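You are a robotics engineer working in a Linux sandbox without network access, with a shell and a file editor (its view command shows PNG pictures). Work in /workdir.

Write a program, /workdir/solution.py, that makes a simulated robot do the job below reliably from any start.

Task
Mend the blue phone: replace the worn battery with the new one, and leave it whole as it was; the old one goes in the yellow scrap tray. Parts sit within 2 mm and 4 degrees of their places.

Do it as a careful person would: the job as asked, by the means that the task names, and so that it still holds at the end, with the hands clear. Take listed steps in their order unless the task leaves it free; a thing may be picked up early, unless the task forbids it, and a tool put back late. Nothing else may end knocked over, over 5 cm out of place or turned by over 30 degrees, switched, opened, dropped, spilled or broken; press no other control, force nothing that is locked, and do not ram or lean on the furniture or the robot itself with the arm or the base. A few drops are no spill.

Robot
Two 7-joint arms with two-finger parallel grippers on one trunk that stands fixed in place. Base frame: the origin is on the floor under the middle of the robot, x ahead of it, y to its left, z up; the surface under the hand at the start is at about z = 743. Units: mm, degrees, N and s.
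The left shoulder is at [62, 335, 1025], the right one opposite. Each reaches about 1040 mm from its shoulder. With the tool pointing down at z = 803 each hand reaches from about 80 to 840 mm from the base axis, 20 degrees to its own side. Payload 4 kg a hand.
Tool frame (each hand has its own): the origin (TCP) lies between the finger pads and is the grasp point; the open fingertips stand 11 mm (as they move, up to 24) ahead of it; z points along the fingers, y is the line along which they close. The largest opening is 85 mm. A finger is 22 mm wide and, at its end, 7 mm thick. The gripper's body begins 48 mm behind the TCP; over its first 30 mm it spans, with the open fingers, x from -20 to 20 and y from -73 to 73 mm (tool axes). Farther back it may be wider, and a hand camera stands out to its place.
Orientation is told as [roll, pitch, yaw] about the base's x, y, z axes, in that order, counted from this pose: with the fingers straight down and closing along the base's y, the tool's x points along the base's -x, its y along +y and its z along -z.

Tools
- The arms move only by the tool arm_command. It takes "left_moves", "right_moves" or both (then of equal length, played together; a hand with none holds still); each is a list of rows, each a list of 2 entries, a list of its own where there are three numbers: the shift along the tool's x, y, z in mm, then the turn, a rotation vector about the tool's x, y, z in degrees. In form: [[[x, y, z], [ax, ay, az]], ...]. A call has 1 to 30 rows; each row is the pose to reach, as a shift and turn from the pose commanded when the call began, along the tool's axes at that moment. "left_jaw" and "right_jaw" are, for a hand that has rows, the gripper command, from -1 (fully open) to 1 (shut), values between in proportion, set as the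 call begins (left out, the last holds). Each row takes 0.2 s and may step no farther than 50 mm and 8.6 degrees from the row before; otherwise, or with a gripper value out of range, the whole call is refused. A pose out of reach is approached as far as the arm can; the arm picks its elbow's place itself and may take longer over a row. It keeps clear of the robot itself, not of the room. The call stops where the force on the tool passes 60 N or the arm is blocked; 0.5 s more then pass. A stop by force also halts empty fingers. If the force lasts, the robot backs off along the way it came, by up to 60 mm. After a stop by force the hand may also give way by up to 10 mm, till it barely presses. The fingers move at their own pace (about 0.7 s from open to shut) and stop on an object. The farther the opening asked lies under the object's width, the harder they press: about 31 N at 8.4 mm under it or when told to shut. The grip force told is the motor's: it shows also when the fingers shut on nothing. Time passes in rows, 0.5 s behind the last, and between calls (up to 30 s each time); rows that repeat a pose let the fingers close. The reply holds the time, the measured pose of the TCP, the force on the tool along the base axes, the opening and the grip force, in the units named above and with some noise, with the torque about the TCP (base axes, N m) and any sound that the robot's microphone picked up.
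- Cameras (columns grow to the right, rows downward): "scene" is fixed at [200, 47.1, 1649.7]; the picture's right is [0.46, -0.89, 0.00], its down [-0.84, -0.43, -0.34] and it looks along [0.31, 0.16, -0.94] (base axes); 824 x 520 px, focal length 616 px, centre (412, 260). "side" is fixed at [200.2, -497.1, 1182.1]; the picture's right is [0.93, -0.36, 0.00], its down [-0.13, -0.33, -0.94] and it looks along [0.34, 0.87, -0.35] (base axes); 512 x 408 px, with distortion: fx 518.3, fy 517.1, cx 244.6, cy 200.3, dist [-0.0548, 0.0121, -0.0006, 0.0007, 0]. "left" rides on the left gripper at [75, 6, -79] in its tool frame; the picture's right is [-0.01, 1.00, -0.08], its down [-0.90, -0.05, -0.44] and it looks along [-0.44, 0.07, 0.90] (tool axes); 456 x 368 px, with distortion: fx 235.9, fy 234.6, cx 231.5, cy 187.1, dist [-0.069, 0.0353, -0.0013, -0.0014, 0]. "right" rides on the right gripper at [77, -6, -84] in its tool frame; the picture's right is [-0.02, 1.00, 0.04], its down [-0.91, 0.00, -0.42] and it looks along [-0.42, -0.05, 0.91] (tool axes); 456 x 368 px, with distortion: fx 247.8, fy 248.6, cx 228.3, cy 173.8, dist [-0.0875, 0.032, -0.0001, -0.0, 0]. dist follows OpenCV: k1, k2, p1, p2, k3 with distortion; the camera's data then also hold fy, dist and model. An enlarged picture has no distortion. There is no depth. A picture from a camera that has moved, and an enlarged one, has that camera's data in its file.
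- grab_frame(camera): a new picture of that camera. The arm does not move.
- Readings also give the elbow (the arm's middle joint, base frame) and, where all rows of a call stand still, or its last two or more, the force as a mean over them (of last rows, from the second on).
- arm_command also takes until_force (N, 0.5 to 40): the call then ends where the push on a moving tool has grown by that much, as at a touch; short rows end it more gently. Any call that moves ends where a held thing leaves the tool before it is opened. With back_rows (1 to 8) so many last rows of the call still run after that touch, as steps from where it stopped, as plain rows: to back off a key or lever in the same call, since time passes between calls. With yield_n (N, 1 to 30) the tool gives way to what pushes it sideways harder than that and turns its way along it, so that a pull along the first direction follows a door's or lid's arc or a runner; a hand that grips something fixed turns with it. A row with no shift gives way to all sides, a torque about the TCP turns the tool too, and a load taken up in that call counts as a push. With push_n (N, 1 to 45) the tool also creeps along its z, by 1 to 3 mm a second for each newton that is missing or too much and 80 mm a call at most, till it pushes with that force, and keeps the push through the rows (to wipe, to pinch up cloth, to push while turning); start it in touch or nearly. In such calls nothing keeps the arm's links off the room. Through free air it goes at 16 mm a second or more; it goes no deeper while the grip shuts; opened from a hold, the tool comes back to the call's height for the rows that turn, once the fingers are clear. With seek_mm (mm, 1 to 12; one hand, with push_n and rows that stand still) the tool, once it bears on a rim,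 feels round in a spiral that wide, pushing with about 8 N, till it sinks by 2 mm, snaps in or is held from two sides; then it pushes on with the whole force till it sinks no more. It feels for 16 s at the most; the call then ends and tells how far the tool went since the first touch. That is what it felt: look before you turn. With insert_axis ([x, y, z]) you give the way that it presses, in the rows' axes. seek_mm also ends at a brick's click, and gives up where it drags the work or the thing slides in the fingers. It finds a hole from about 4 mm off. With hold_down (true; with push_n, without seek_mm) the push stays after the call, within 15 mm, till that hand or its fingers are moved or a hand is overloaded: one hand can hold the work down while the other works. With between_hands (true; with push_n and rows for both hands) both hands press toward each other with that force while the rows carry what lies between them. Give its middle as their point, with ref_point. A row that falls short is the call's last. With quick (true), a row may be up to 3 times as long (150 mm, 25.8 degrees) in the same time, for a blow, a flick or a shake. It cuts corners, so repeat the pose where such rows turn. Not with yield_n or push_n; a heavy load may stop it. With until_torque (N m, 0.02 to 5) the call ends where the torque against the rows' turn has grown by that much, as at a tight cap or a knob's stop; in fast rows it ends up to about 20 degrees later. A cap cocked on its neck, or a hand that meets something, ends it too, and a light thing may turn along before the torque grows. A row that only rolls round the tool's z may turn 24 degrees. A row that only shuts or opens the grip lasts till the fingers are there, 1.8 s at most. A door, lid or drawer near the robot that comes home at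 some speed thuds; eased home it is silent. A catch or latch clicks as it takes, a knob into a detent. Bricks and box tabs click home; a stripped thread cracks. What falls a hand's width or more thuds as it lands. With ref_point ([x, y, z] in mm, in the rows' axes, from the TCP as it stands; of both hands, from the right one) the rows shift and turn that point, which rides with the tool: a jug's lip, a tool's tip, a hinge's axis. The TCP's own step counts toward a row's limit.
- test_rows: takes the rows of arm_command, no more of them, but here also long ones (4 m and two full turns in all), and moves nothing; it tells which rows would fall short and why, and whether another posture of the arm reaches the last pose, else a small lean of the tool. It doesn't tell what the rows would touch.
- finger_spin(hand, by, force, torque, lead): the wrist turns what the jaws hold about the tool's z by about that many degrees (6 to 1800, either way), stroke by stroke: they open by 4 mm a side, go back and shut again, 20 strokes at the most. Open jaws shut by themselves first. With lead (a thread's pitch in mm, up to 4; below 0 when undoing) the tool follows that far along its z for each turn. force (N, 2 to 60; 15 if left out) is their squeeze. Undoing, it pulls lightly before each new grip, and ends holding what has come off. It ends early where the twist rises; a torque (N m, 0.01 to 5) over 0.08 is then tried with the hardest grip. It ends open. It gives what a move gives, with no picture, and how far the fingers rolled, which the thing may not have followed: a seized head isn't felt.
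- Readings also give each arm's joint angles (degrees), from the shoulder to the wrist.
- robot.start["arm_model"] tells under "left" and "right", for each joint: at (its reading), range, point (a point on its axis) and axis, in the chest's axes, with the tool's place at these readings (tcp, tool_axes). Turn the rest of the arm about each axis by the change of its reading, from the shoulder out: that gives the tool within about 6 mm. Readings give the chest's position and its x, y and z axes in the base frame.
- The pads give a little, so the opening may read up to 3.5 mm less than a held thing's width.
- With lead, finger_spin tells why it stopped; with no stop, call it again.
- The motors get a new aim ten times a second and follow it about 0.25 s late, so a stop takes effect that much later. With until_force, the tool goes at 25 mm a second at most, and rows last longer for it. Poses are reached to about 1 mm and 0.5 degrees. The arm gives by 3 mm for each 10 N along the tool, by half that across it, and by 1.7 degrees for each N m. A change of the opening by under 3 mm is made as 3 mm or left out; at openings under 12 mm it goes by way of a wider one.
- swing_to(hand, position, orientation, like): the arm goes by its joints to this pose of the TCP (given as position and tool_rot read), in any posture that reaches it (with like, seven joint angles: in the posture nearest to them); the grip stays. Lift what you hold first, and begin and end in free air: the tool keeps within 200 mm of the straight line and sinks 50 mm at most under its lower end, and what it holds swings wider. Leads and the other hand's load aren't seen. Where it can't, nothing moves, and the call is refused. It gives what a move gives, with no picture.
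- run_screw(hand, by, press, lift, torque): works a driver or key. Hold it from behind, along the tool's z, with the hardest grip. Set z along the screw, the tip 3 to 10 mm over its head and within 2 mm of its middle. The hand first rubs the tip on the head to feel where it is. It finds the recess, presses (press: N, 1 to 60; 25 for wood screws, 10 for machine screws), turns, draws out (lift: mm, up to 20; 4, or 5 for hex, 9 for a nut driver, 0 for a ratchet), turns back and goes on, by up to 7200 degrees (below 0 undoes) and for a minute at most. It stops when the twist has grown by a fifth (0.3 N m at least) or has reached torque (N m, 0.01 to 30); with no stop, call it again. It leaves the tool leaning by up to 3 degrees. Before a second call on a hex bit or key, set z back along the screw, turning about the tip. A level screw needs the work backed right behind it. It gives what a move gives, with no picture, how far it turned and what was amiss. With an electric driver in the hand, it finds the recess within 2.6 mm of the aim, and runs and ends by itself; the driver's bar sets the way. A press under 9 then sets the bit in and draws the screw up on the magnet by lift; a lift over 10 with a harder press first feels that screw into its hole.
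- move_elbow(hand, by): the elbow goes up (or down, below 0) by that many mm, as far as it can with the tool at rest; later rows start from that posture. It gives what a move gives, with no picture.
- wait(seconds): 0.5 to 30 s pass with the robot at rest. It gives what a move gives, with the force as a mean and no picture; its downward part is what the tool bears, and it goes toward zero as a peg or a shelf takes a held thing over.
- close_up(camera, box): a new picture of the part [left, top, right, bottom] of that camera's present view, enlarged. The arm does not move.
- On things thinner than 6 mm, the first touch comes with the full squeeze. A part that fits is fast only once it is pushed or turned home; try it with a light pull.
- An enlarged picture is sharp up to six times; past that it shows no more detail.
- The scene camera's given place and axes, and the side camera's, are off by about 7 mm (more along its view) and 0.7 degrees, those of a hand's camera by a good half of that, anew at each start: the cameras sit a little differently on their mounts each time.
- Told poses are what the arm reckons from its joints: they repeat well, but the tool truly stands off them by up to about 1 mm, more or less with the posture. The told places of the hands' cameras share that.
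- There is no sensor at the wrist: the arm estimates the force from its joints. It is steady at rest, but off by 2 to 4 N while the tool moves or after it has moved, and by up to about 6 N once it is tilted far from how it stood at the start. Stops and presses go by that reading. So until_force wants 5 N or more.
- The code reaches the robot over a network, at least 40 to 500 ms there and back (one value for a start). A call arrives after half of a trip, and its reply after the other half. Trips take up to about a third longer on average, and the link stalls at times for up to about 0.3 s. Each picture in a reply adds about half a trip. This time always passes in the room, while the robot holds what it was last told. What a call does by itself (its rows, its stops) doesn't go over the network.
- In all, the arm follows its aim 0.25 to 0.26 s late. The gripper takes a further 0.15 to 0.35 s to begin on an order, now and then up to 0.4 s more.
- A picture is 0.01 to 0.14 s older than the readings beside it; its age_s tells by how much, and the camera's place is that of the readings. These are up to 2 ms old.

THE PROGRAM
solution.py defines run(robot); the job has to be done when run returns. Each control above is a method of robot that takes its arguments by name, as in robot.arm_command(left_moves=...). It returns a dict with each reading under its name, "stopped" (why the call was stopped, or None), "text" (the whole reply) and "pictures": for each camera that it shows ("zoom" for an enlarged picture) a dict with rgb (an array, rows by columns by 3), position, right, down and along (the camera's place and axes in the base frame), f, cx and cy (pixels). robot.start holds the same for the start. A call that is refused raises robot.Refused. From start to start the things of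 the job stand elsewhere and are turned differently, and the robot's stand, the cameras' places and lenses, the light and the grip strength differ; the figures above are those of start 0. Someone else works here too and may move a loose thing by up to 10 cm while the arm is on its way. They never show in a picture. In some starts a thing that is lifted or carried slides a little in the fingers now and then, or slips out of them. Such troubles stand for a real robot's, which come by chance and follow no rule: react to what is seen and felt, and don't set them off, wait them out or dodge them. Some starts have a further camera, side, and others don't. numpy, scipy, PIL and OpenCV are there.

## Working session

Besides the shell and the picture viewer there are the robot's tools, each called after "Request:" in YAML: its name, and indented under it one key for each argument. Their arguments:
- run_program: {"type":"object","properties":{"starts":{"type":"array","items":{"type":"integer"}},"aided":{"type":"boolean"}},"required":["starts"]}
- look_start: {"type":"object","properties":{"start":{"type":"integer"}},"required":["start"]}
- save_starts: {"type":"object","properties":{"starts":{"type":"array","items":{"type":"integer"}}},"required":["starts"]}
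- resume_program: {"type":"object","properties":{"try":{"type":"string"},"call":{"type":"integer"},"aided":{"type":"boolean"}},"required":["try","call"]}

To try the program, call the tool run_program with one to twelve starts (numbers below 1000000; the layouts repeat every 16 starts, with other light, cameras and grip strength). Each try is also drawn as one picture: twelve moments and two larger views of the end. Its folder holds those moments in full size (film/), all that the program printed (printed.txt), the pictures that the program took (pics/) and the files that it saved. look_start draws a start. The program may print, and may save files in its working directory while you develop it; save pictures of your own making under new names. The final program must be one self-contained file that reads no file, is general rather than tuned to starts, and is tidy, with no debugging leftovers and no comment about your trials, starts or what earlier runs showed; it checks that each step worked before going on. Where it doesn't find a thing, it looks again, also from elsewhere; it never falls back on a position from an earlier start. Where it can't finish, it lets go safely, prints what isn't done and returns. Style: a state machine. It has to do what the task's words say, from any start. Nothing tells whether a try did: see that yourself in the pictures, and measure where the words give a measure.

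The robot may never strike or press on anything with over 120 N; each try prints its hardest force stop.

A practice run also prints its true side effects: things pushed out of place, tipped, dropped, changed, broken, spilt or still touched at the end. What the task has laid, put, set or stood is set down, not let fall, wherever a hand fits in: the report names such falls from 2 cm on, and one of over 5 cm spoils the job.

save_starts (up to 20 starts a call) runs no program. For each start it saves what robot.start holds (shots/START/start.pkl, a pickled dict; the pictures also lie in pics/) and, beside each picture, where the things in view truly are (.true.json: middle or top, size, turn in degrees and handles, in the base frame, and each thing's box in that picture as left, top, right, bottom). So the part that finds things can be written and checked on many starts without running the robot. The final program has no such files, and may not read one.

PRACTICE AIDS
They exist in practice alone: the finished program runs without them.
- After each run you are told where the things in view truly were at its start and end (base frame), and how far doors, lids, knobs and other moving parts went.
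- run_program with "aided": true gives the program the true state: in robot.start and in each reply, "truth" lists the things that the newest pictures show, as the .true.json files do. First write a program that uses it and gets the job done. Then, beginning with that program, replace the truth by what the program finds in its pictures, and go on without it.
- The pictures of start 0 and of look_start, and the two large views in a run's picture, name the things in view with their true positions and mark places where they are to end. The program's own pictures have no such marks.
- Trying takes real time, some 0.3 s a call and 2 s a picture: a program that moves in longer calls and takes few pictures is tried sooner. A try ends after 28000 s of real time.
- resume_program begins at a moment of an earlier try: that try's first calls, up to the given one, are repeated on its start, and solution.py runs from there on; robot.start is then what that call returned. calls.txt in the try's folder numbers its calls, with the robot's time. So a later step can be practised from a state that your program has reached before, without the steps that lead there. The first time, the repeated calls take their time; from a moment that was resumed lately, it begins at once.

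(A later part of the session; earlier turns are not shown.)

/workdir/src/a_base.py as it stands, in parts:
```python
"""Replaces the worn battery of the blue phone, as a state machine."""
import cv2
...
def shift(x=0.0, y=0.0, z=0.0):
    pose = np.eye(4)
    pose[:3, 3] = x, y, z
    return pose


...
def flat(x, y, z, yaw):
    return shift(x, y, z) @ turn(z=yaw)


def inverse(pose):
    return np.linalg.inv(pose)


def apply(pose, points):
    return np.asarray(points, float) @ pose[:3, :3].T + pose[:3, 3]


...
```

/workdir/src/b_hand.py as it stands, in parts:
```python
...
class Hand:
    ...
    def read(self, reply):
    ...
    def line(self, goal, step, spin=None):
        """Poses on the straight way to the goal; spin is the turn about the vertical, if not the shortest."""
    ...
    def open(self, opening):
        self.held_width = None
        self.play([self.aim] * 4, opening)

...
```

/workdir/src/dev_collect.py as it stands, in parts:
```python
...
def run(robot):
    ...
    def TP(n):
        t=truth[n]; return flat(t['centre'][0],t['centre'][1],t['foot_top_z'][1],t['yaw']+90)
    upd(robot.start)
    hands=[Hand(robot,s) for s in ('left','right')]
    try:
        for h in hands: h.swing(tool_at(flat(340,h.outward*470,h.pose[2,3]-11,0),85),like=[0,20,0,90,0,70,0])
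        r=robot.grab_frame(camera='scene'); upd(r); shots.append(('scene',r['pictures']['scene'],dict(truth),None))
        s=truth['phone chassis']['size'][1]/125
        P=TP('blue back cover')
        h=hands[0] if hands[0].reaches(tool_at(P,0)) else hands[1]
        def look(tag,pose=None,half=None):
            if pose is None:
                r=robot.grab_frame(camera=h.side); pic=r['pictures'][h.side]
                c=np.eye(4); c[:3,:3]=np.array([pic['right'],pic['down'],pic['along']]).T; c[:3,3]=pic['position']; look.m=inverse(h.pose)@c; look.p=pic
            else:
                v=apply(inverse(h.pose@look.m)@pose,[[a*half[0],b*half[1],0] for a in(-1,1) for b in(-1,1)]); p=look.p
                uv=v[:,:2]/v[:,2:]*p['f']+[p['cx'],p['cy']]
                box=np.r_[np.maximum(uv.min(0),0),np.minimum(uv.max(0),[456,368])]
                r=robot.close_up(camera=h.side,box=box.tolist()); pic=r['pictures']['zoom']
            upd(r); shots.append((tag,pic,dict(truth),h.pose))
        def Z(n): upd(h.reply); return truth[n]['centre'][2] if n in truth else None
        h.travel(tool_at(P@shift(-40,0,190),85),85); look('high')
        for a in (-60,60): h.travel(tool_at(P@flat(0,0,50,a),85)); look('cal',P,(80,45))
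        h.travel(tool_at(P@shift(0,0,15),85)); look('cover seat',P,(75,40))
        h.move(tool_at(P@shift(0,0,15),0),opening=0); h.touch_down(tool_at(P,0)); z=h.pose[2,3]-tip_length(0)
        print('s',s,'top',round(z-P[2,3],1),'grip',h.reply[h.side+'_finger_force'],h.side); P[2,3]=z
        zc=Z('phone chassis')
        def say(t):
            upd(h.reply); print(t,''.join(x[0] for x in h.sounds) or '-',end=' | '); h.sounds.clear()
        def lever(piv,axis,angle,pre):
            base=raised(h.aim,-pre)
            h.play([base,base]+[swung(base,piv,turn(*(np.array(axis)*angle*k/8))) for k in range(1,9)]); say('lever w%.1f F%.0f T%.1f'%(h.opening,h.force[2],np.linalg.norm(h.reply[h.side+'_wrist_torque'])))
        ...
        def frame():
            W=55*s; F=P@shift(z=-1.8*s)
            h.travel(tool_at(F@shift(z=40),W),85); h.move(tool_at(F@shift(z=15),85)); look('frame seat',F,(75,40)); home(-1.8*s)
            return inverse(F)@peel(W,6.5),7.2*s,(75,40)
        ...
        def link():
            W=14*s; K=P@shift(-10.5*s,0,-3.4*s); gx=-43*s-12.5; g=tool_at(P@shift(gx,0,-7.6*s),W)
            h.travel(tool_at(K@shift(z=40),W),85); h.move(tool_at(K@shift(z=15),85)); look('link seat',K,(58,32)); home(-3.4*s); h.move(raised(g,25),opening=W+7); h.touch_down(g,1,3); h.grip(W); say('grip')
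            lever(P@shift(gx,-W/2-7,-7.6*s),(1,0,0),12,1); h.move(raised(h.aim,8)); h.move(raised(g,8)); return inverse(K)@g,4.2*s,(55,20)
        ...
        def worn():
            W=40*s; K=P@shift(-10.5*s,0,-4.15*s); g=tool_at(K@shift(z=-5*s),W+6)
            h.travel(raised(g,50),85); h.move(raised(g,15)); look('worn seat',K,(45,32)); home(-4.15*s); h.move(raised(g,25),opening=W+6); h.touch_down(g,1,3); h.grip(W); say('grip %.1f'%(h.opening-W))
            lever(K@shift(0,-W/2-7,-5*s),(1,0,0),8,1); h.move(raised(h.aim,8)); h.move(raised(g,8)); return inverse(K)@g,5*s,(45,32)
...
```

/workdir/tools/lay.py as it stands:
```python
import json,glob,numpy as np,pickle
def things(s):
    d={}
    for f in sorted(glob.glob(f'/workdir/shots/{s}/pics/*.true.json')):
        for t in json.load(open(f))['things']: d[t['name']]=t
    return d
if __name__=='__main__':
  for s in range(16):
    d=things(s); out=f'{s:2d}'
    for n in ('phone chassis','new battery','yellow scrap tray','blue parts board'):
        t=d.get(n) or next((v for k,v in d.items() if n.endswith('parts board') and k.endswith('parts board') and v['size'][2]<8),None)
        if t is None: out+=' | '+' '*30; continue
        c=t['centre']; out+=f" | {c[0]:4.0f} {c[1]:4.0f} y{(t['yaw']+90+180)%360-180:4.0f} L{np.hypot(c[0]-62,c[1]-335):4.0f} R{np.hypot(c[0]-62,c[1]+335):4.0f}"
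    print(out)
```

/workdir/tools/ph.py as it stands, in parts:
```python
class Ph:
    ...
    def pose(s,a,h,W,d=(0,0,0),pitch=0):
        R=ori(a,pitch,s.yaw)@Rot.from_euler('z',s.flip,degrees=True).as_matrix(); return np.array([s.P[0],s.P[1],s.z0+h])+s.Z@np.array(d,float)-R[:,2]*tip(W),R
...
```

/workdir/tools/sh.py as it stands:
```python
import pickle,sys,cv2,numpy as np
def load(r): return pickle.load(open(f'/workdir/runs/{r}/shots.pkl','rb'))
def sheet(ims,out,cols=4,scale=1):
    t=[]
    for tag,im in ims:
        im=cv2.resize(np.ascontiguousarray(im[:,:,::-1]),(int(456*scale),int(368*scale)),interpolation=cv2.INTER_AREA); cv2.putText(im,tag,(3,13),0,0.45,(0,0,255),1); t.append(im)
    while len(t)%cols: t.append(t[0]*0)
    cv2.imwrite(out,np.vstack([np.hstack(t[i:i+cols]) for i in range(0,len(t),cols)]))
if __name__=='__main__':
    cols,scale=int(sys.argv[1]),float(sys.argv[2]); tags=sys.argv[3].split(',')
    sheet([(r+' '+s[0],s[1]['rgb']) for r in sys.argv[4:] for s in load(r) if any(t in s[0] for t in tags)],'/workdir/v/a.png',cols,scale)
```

```bash
cd /workdir && python3 tools/lay.py && ls shots && python3 - <<'E'
import sys; sys.path.insert(0,'tools')
from sh import *
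from lay import things
import numpy as np
for s in range(16):
    d=things(s); L=d.get('leaflet'); p=d['phone chassis']
    if L: print(s,L['centre'],L['size'],L['yaw']+90)
for r in ['031_start19','031_start21','031_start23','031_start24']:
    d=load(r)[0][2]; print(r,[(d[n]['centre'][:2],d[n]['yaw']+90) for n in ('phone chassis','new battery','yellow scrap tray','blue parts board') if n in d])
E
```

```text
 0 |  539  270 y  10 L 481 R 770 |  437  132 y 159 L 426 R 599 |  616  161 y   4 L 581 R 744 |  556  450 y -23 L 507 R 928
 1 |  595  164 y   2 L 560 R 730 |  435   90 y   7 L 446 R 565 |  637    5 y  -8 L 663 R 668 |  562  360 y   1 L 501 R 856
 2 |  570  108 y   0 L 556 R 674 |  465  -47 y-159 L 555 R 495 |  621  -27 y  12 L 666 R 638 |  545  346 y  34 L 483 R 835
 3 |  657   61 y   8 L 655 R 715 |  540  -77 y-160 L 631 R 543 |  730  -50 y  24 L 771 R 726 |  608  288 y  20 L 548 R 828
 4 |  573    4 y  -6 L 609 R 613 |  575 -181 y 177 L 728 R 536 |  441 -118 y-176 L 591 R 437 |  582  226 y  26 L 531 R 765
 5 |  558  120 y  -1 L 541 R 673 |  617   18 y  -4 L 639 R 658 |  463  -33 y   8 L 544 R 502 |  488  311 y -22 L 427 R 774
 6 |  579  258 y  11 L 523 R 787 |  478  132 y -29 L 463 R 625 |  652   98 y  -3 L 636 R 732 |  567  463 y -35 L 521 R 944
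 7 |  654   99 y   4 L 637 R 734 |  512  -20 y-146 L 573 R 549 |  700  -29 y  24 L 735 R 708 |  642  326 y  64 L 580 R 879
 8 |  697   68 y  12 L 689 R 752 |  786  -45 y -30 L 818 R 780 |  601 -116 y  44 L 703 R 582 |  619  241 y 150 L 565 R 801
 9 |  694  198 y  10 L 647 R 827 |  606    5 y-141 L 636 R 642 |                                |  603  376 y -29 L 543 R 893
10 |  689   27 y  -5 L 699 R 724 |  519    7 y 159 L 563 R 571 |  709 -118 y   6 L 790 R 682 |  672  253 y  -6 L 615 R 847
11 |  713 -130 y  -8 L 800 R 683 |  723 -322 y 171 L 932 R 661 |  587 -270 y 161 L 801 R 529 |  724   87 y  24 L 707 R 785
12 |  578  -65 y  -5 L 653 R 582 |  451 -148 y  28 L 620 R 432 |  604 -232 y   3 L 784 R 552 |  589  132 y -50 L 565 R 704
13 |  638   53 y   1 L 641 R 694 |  525  -65 y-152 L 612 R 536 |  661 -100 y   2 L 740 R 643 |  604  258 y -24 L 547 R 803
14 |  698  283 y  12 L 638 R 887 |  547  208 y-177 L 501 R 728 |                                |  626  511 y -22 L 591 R1017
15 |  627  175 y   3 L 587 R 761 |  659   88 y  51 L 646 R 732 |  479  131 y  -4 L 464 R 625 |  553  335 y  17 L 491 R 831
0
1
10
11
12
13
14
15
2
3
4
5
6
7
8
9
1 [830.0, 180.0, 884.0] [434.0, 199.0, 274.0] -2.0
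2 [806.0, 185.0, 871.0] [427.0, 196.0, 270.0] -2.0
3 [874.0, 146.0, 858.0] [392.0, 180.0, 248.0] 12.0
5 [815.0, 104.0, 860.0] [402.0, 184.0, 254.0] -6.0
6 [833.0, 223.0, 880.0] [428.0, 196.0, 270.0] 9.0
7 [901.0, 163.0, 888.0] [444.0, 204.0, 281.0] 1.0
8 [927.0, 149.0, 862.0] [405.0, 186.0, 256.0] 21.0
12 [794.0, -679.0, 867.0] [389.0, 179.0, 246.0] -2.0
031_start19 [([657.0, 61.0], 8.0), ([540.0, -77.0], 200.0), ([730.0, -50.0], 24.0), ([608.0, 288.0], 20.0)]
031_start21 [([558.0, 120.0], -1.0), ([617.0, 18.0], -4.0), ([463.0, -33.0], 8.0), ([488.0, 311.0], -22.0)]
031_start23 [([654.0, 99.0], 4.0), ([512.0, -20.0], 214.0), ([700.0, -29.0], 24.0), ([642.0, 326.0], 64.0)]
031_start24 [([697.0, 68.0], 12.0), ([786.0, -45.0], -30.0), ([601.0, -116.0], 44.0), ([619.0, 241.0], 150.0)]
```

```bash
cd /workdir && cat > tools/pv.py <<'E'
import sys; sys.path.insert(0,'/workdir/tools')
from sh import *
import glob,os
exec(open('/workdir/src/a_base.py').read())
np.set_printoptions(precision=2,suppress=True,linewidth=170)
RUNS=[os.path.basename(os.path.dirname(p)) for p in sorted(glob.glob('/workdir/runs/0[23]*/shots.pkl'))]
def TP(t): return flat(t['centre'][0],t['centre'][1],t['foot_top_z'][1],t['yaw']+90)
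def save(path,im): cv2.imwrite(path,np.clip(im,0,255).astype(np.uint8)[:,:,::-1])
def tile(ims,cols):
    h=max(i.shape[0] for i in ims); w=max(i.shape[1] for i in ims)
    t=[np.pad(np.clip(i,0,255).astype(np.uint8),((0,h-i.shape[0]),(0,w-i.shape[1]),(0,0))) for i in ims]
    while len(t)%cols: t.append(t[0]*0)
    return np.vstack([np.hstack(t[i:i+cols]) for i in range(0,len(t),cols)])
E
cat > src/c_view.py <<'E'
# ---------------------------------------------------------------- pictures

class Picture:
    """A picture with its camera; mount is the correction to the camera's told pose."""

    def __init__(self, data, mount=np.eye(4)):
        self.rgb = np.asarray(data["rgb"], np.float32)
        self.told = shift(*data["position"])
        self.told[:3, :3] = Rotation.from_matrix(np.c_[data["right"], data["down"], data["along"]]).as_matrix()
        self.camera = self.told @ mount
        self.focal = np.array([data["f"], data.get("fy", data["f"])])
        self.centre = np.array([data["cx"], data["cy"]])
        self.distortion = data.get("dist") if data.get("dist") is not None else np.zeros(5)
        self.size = np.array(self.rgb.shape[1::-1])

    def pixels(self, points):
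        local = apply(inverse(self.camera), points)
        x, y = np.moveaxis(local[..., :2] / np.maximum(local[..., 2:], 1.0), -1, 0)
        k1, k2, p1, p2, k3 = self.distortion
        r2 = np.minimum(x * x + y * y, 2.5)
        radial = 1 + r2 * (k1 + r2 * (k2 + r2 * k3))
        bent = np.stack([x * radial + 2 * p1 * x * y + p2 * (r2 + 2 * x * x),
                         y * radial + 2 * p2 * x * y + p1 * (r2 + 2 * y * y)], -1)
        return bent * self.focal + self.centre

    def shows(self, points):
        pixels = self.pixels(points)
        return np.all((pixels > 2) & (pixels < self.size - 2), -1)

    def colours(self, points, blur=0.0):
        """The colours seen at a two-dimensional array of points."""
        rgb = cv2.GaussianBlur(self.rgb, (0, 0), blur) if blur > 0.4 else self.rgb
        pixels = np.clip(self.pixels(points) - 0.5, -10, 10000).astype(np.float32)
        return cv2.remap(rgb, pixels, None, cv2.INTER_LINEAR, borderMode=cv2.BORDER_REPLICATE)

    def grain(self, point):
        """The size of a pixel, in mm, at that point."""
        return max(apply(inverse(self.camera), point)[2], 10.0) / self.focal[0]

    def plan(self, pose, half, cell):
        """The plane of the pose as seen from straight above: rows go along its x, columns along its y."""
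        points = apply(pose, grid(half, cell))
        return self.colours(points, 0.4 * cell / self.grain(pose[:3, 3])), self.shows(points)


def grid(half, cell):
    x, y = [np.arange(-round(h / cell), round(h / cell) + 1) * cell for h in half]
    return np.stack(np.broadcast_arrays(x[:, None], y[None, :], 0.0), -1)


E
python3 - <<'E'
exec(open('tools/pv.py').read()); exec(open('src/c_view.py').read())
S=load('031_start19'); s=134/125
out=[]
for tag,name,half,dz in [('cover seat','blue back cover',(70,38),0),('frame seat','black inner frame',(70,38),0),('link seat','amber flex link',(70,25),0),('worn seat','worn battery',(70,34),0),('new','new battery',(70,28),0)]:
    sh=next(x for x in S if x[0]==tag); P=TP(sh[2][name])
    im,ok=Picture(sh[1]).plan(P,np.array(half)*s,s/7); im=np.ascontiguousarray((im*ok[...,None])[::-1,::-1]*1.3)
    for v in range(-70,71,10):
        r=int((half[0]-v)*7); cv2.line(im,(0,r),(8,r),(255,0,0),1); cv2.putText(im,str(v),(8,r+4),0,0.4,(255,0,0),1)
        c=int((half[1]-v)*7); cv2.line(im,(c,0),(c,8),(255,0,0),1); cv2.putText(im,str(v),(c-8,20),0,0.4,(255,0,0),1)
    out.append(im)
save('v/a.png',np.hstack(out))
E
```

```text
(no output)
```

View /workdir/v/a.png

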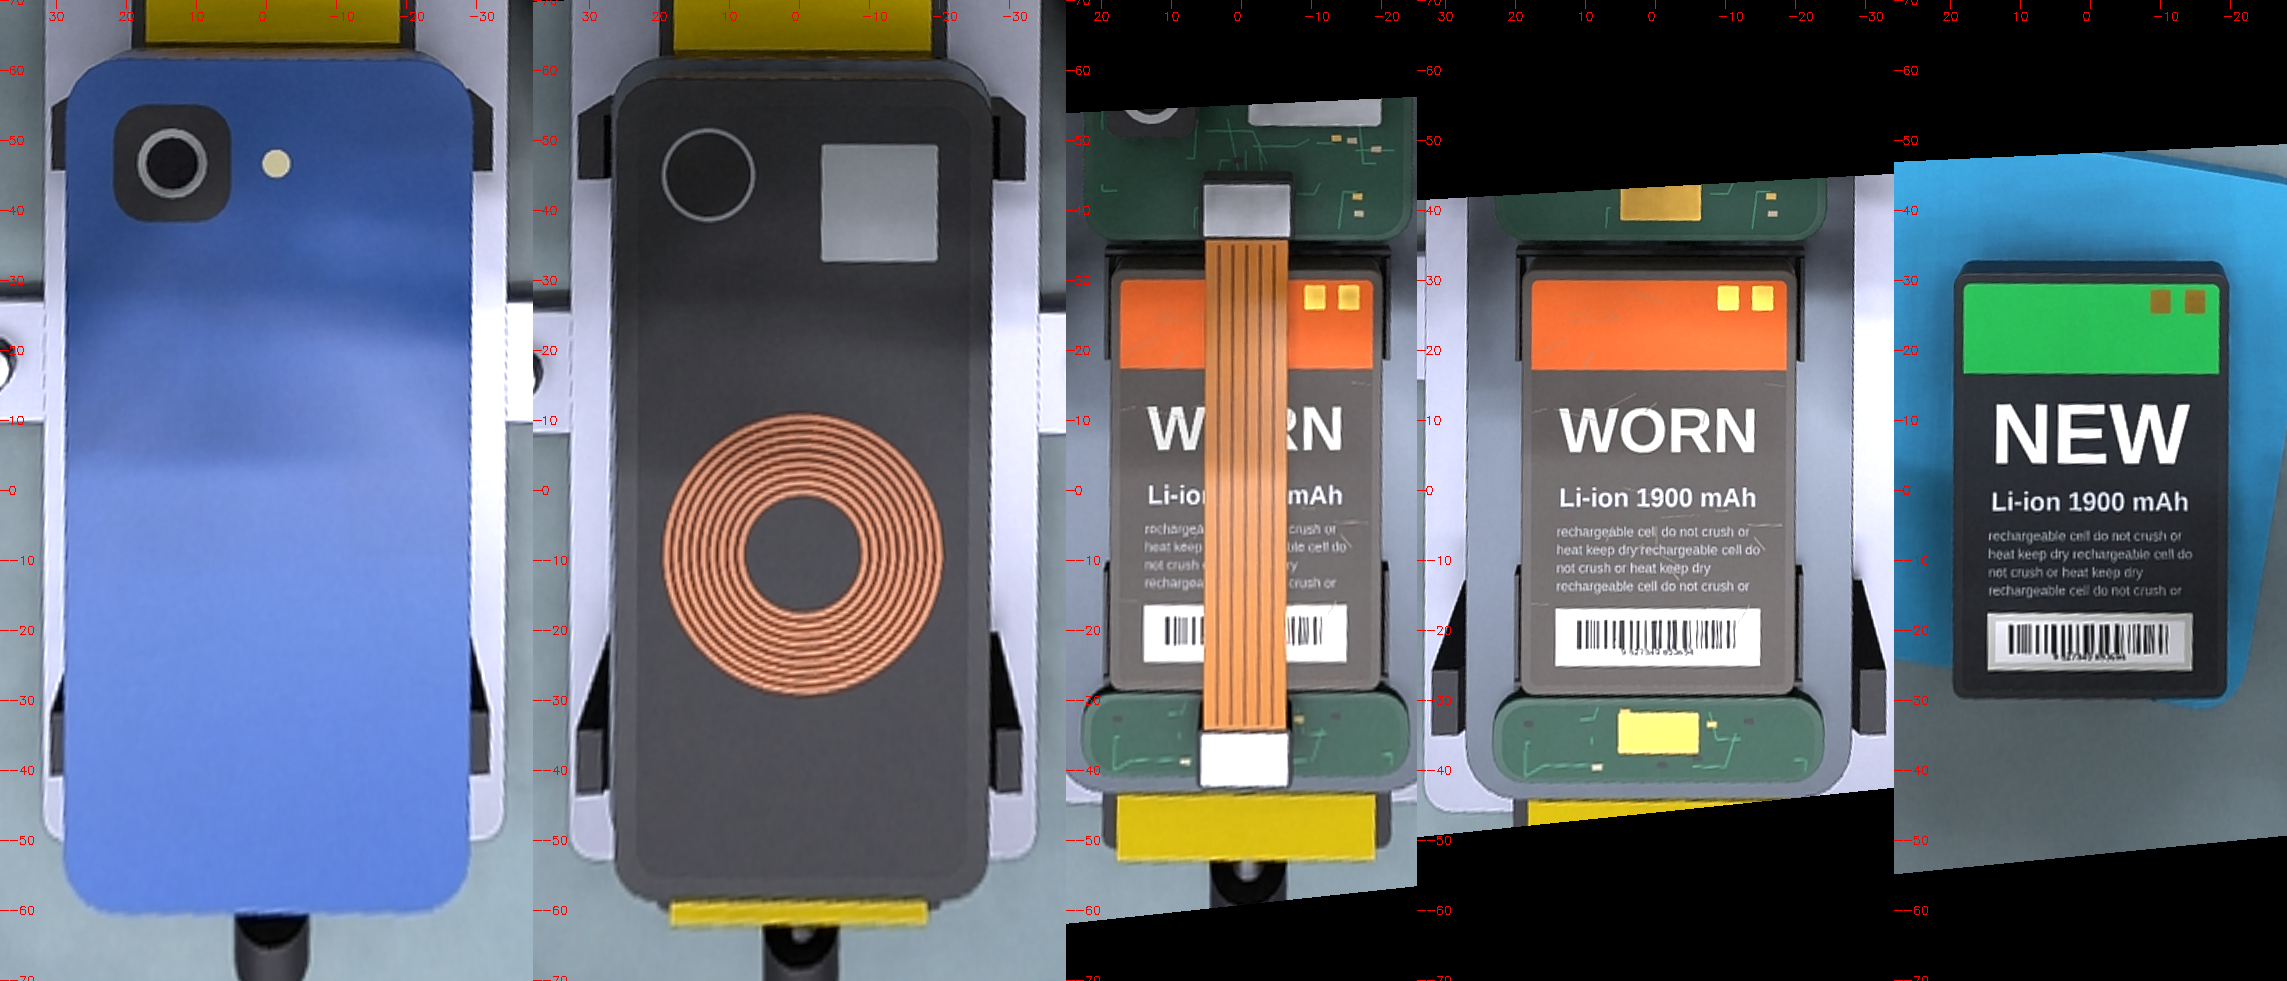

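```bash
cd /workdir && python3 - <<'E'
exec(open('tools/pv.py').read()); exec(open('src/c_view.py').read())
by={}
for r in RUNS:
    n=int(r.split('start')[1]); S=load(r)
    for sh in S: by.setdefault(n,{}).setdefault(sh[0],sh)
out=[]
for n in sorted(by):
  col=[]
  s=by[n]['scene'][2]['phone chassis']['size'][1]/125
  for tag,name,half in [('cover seat','blue back cover',(70,38)),('frame seat','black inner frame',(70,38)),('link seat','amber flex link',(55,38)),('worn seat','worn battery',(45,38)),('new','new battery',(40,38))]:
    sh=by[n].get(tag)
    if sh is None or name not in sh[2]: col.append(np.zeros((half[0]*3+1,115,3))[:2*round(half[0]*1.5)+1]); continue
    im,ok=Picture(sh[1]).plan(TP(sh[2][name]),np.array(half)*s,s/1.5); col.append((im*ok[...,None])[::-1,::-1])
  c=np.ascontiguousarray(np.vstack(col)); cv2.putText(c,str(n),(2,14),0,0.5,(255,0,0),2); out.append(c)
save('v/a.png',tile(out,len(out)))
E
```

```text
(no output)
```

View /workdir/v/a.png

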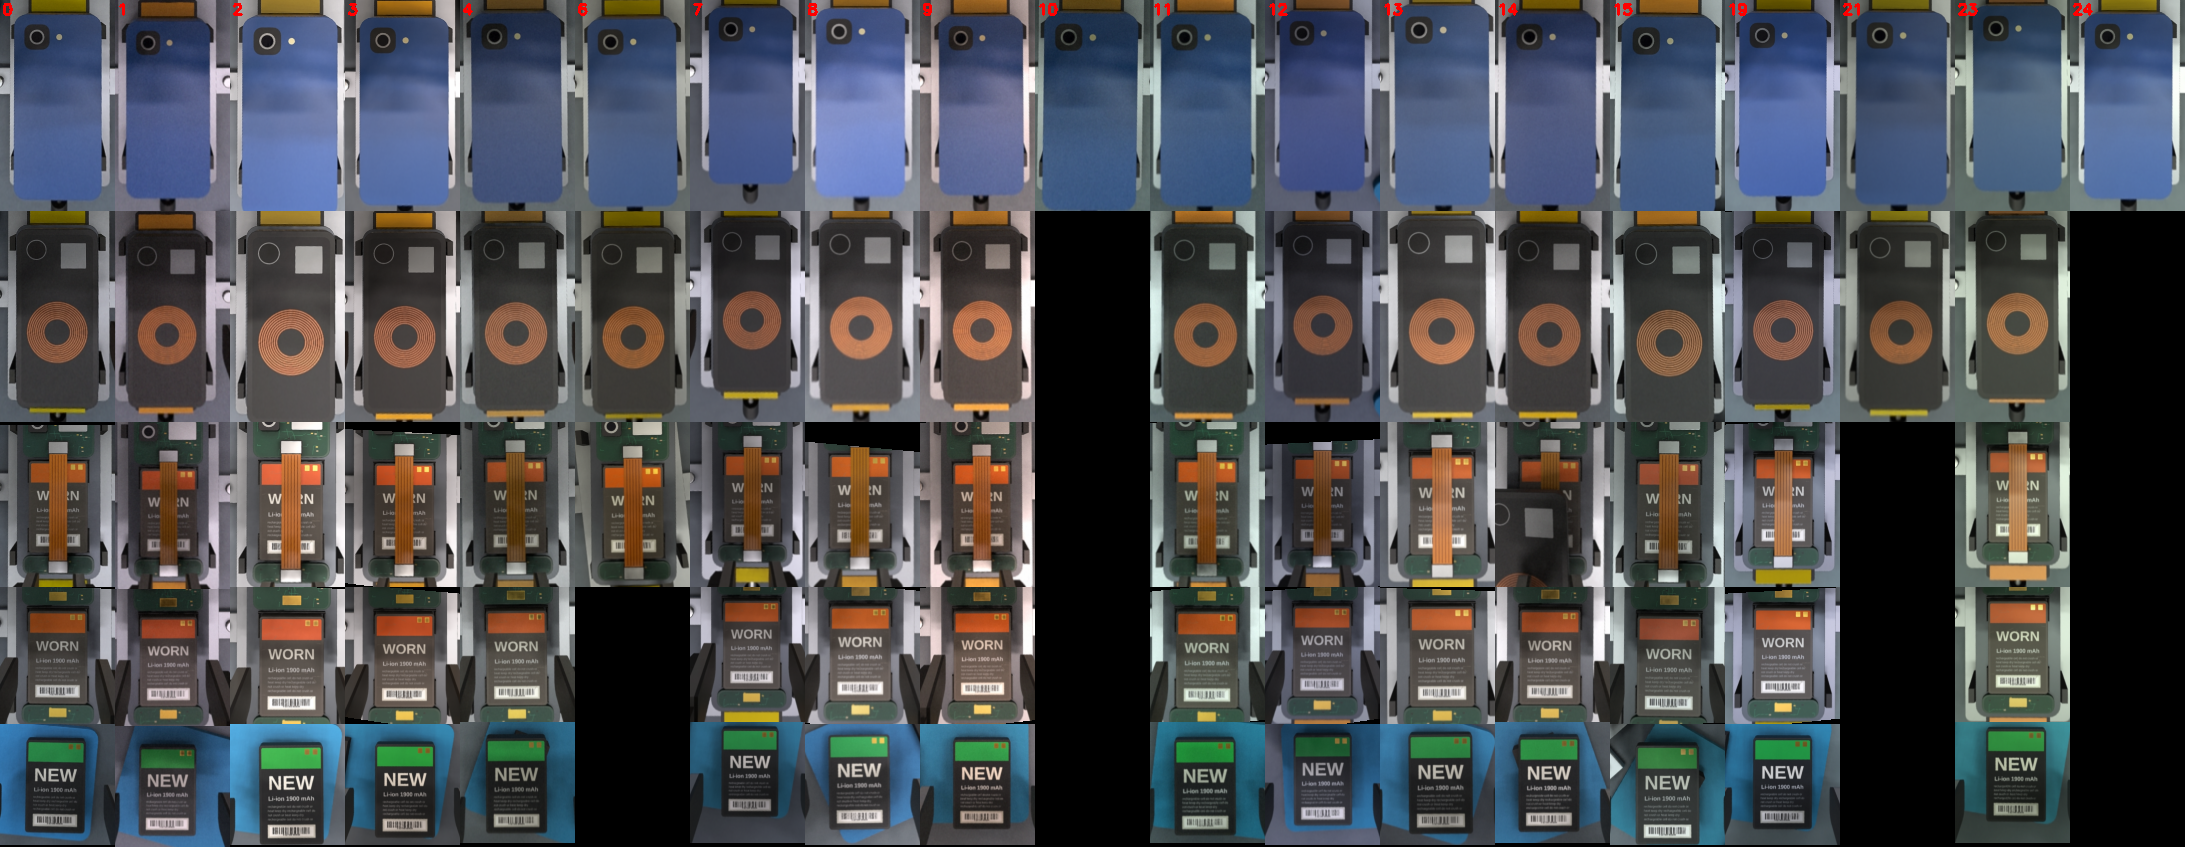

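```bash
cd /workdir && python3 - <<'E'
exec(open('tools/pv.py').read()); exec(open('src/c_view.py').read())
out=[]
for r in ('031_start19','031_start13'):
  S=load(r); s=S[0][2]['phone chassis']['size'][1]/125
  for tag in ('frame check','worn check','link check'):
    half=(70,38)
    sh=next(x for x in S if x[0]==tag); P=TP(S[0][2]['blue back cover'])@shift(z=-7.6*s)
    im,ok=Picture(sh[1]).plan(P,np.array(half)*s,s/5); im=np.ascontiguousarray((im*ok[...,None])[::-1,::-1]*1.3)
    out.append(im)
save('v/a.png',np.hstack(out))
by={}
for r in RUNS: by[int(r.split('start')[1])]=load(r)[0]
out=[]
for n in sorted(by):
    im,ok=Picture(by[n][1]).plan(flat(620,50,743,0),(380,650),3.2); im=np.ascontiguousarray((im*ok[...,None])[::-1,::-1]); cv2.putText(im,str(n),(2,14),0,0.5,(255,0,0),2); out.append(im)
save('v/b.png',tile(out,5))
E
```

```text
(no output)
```

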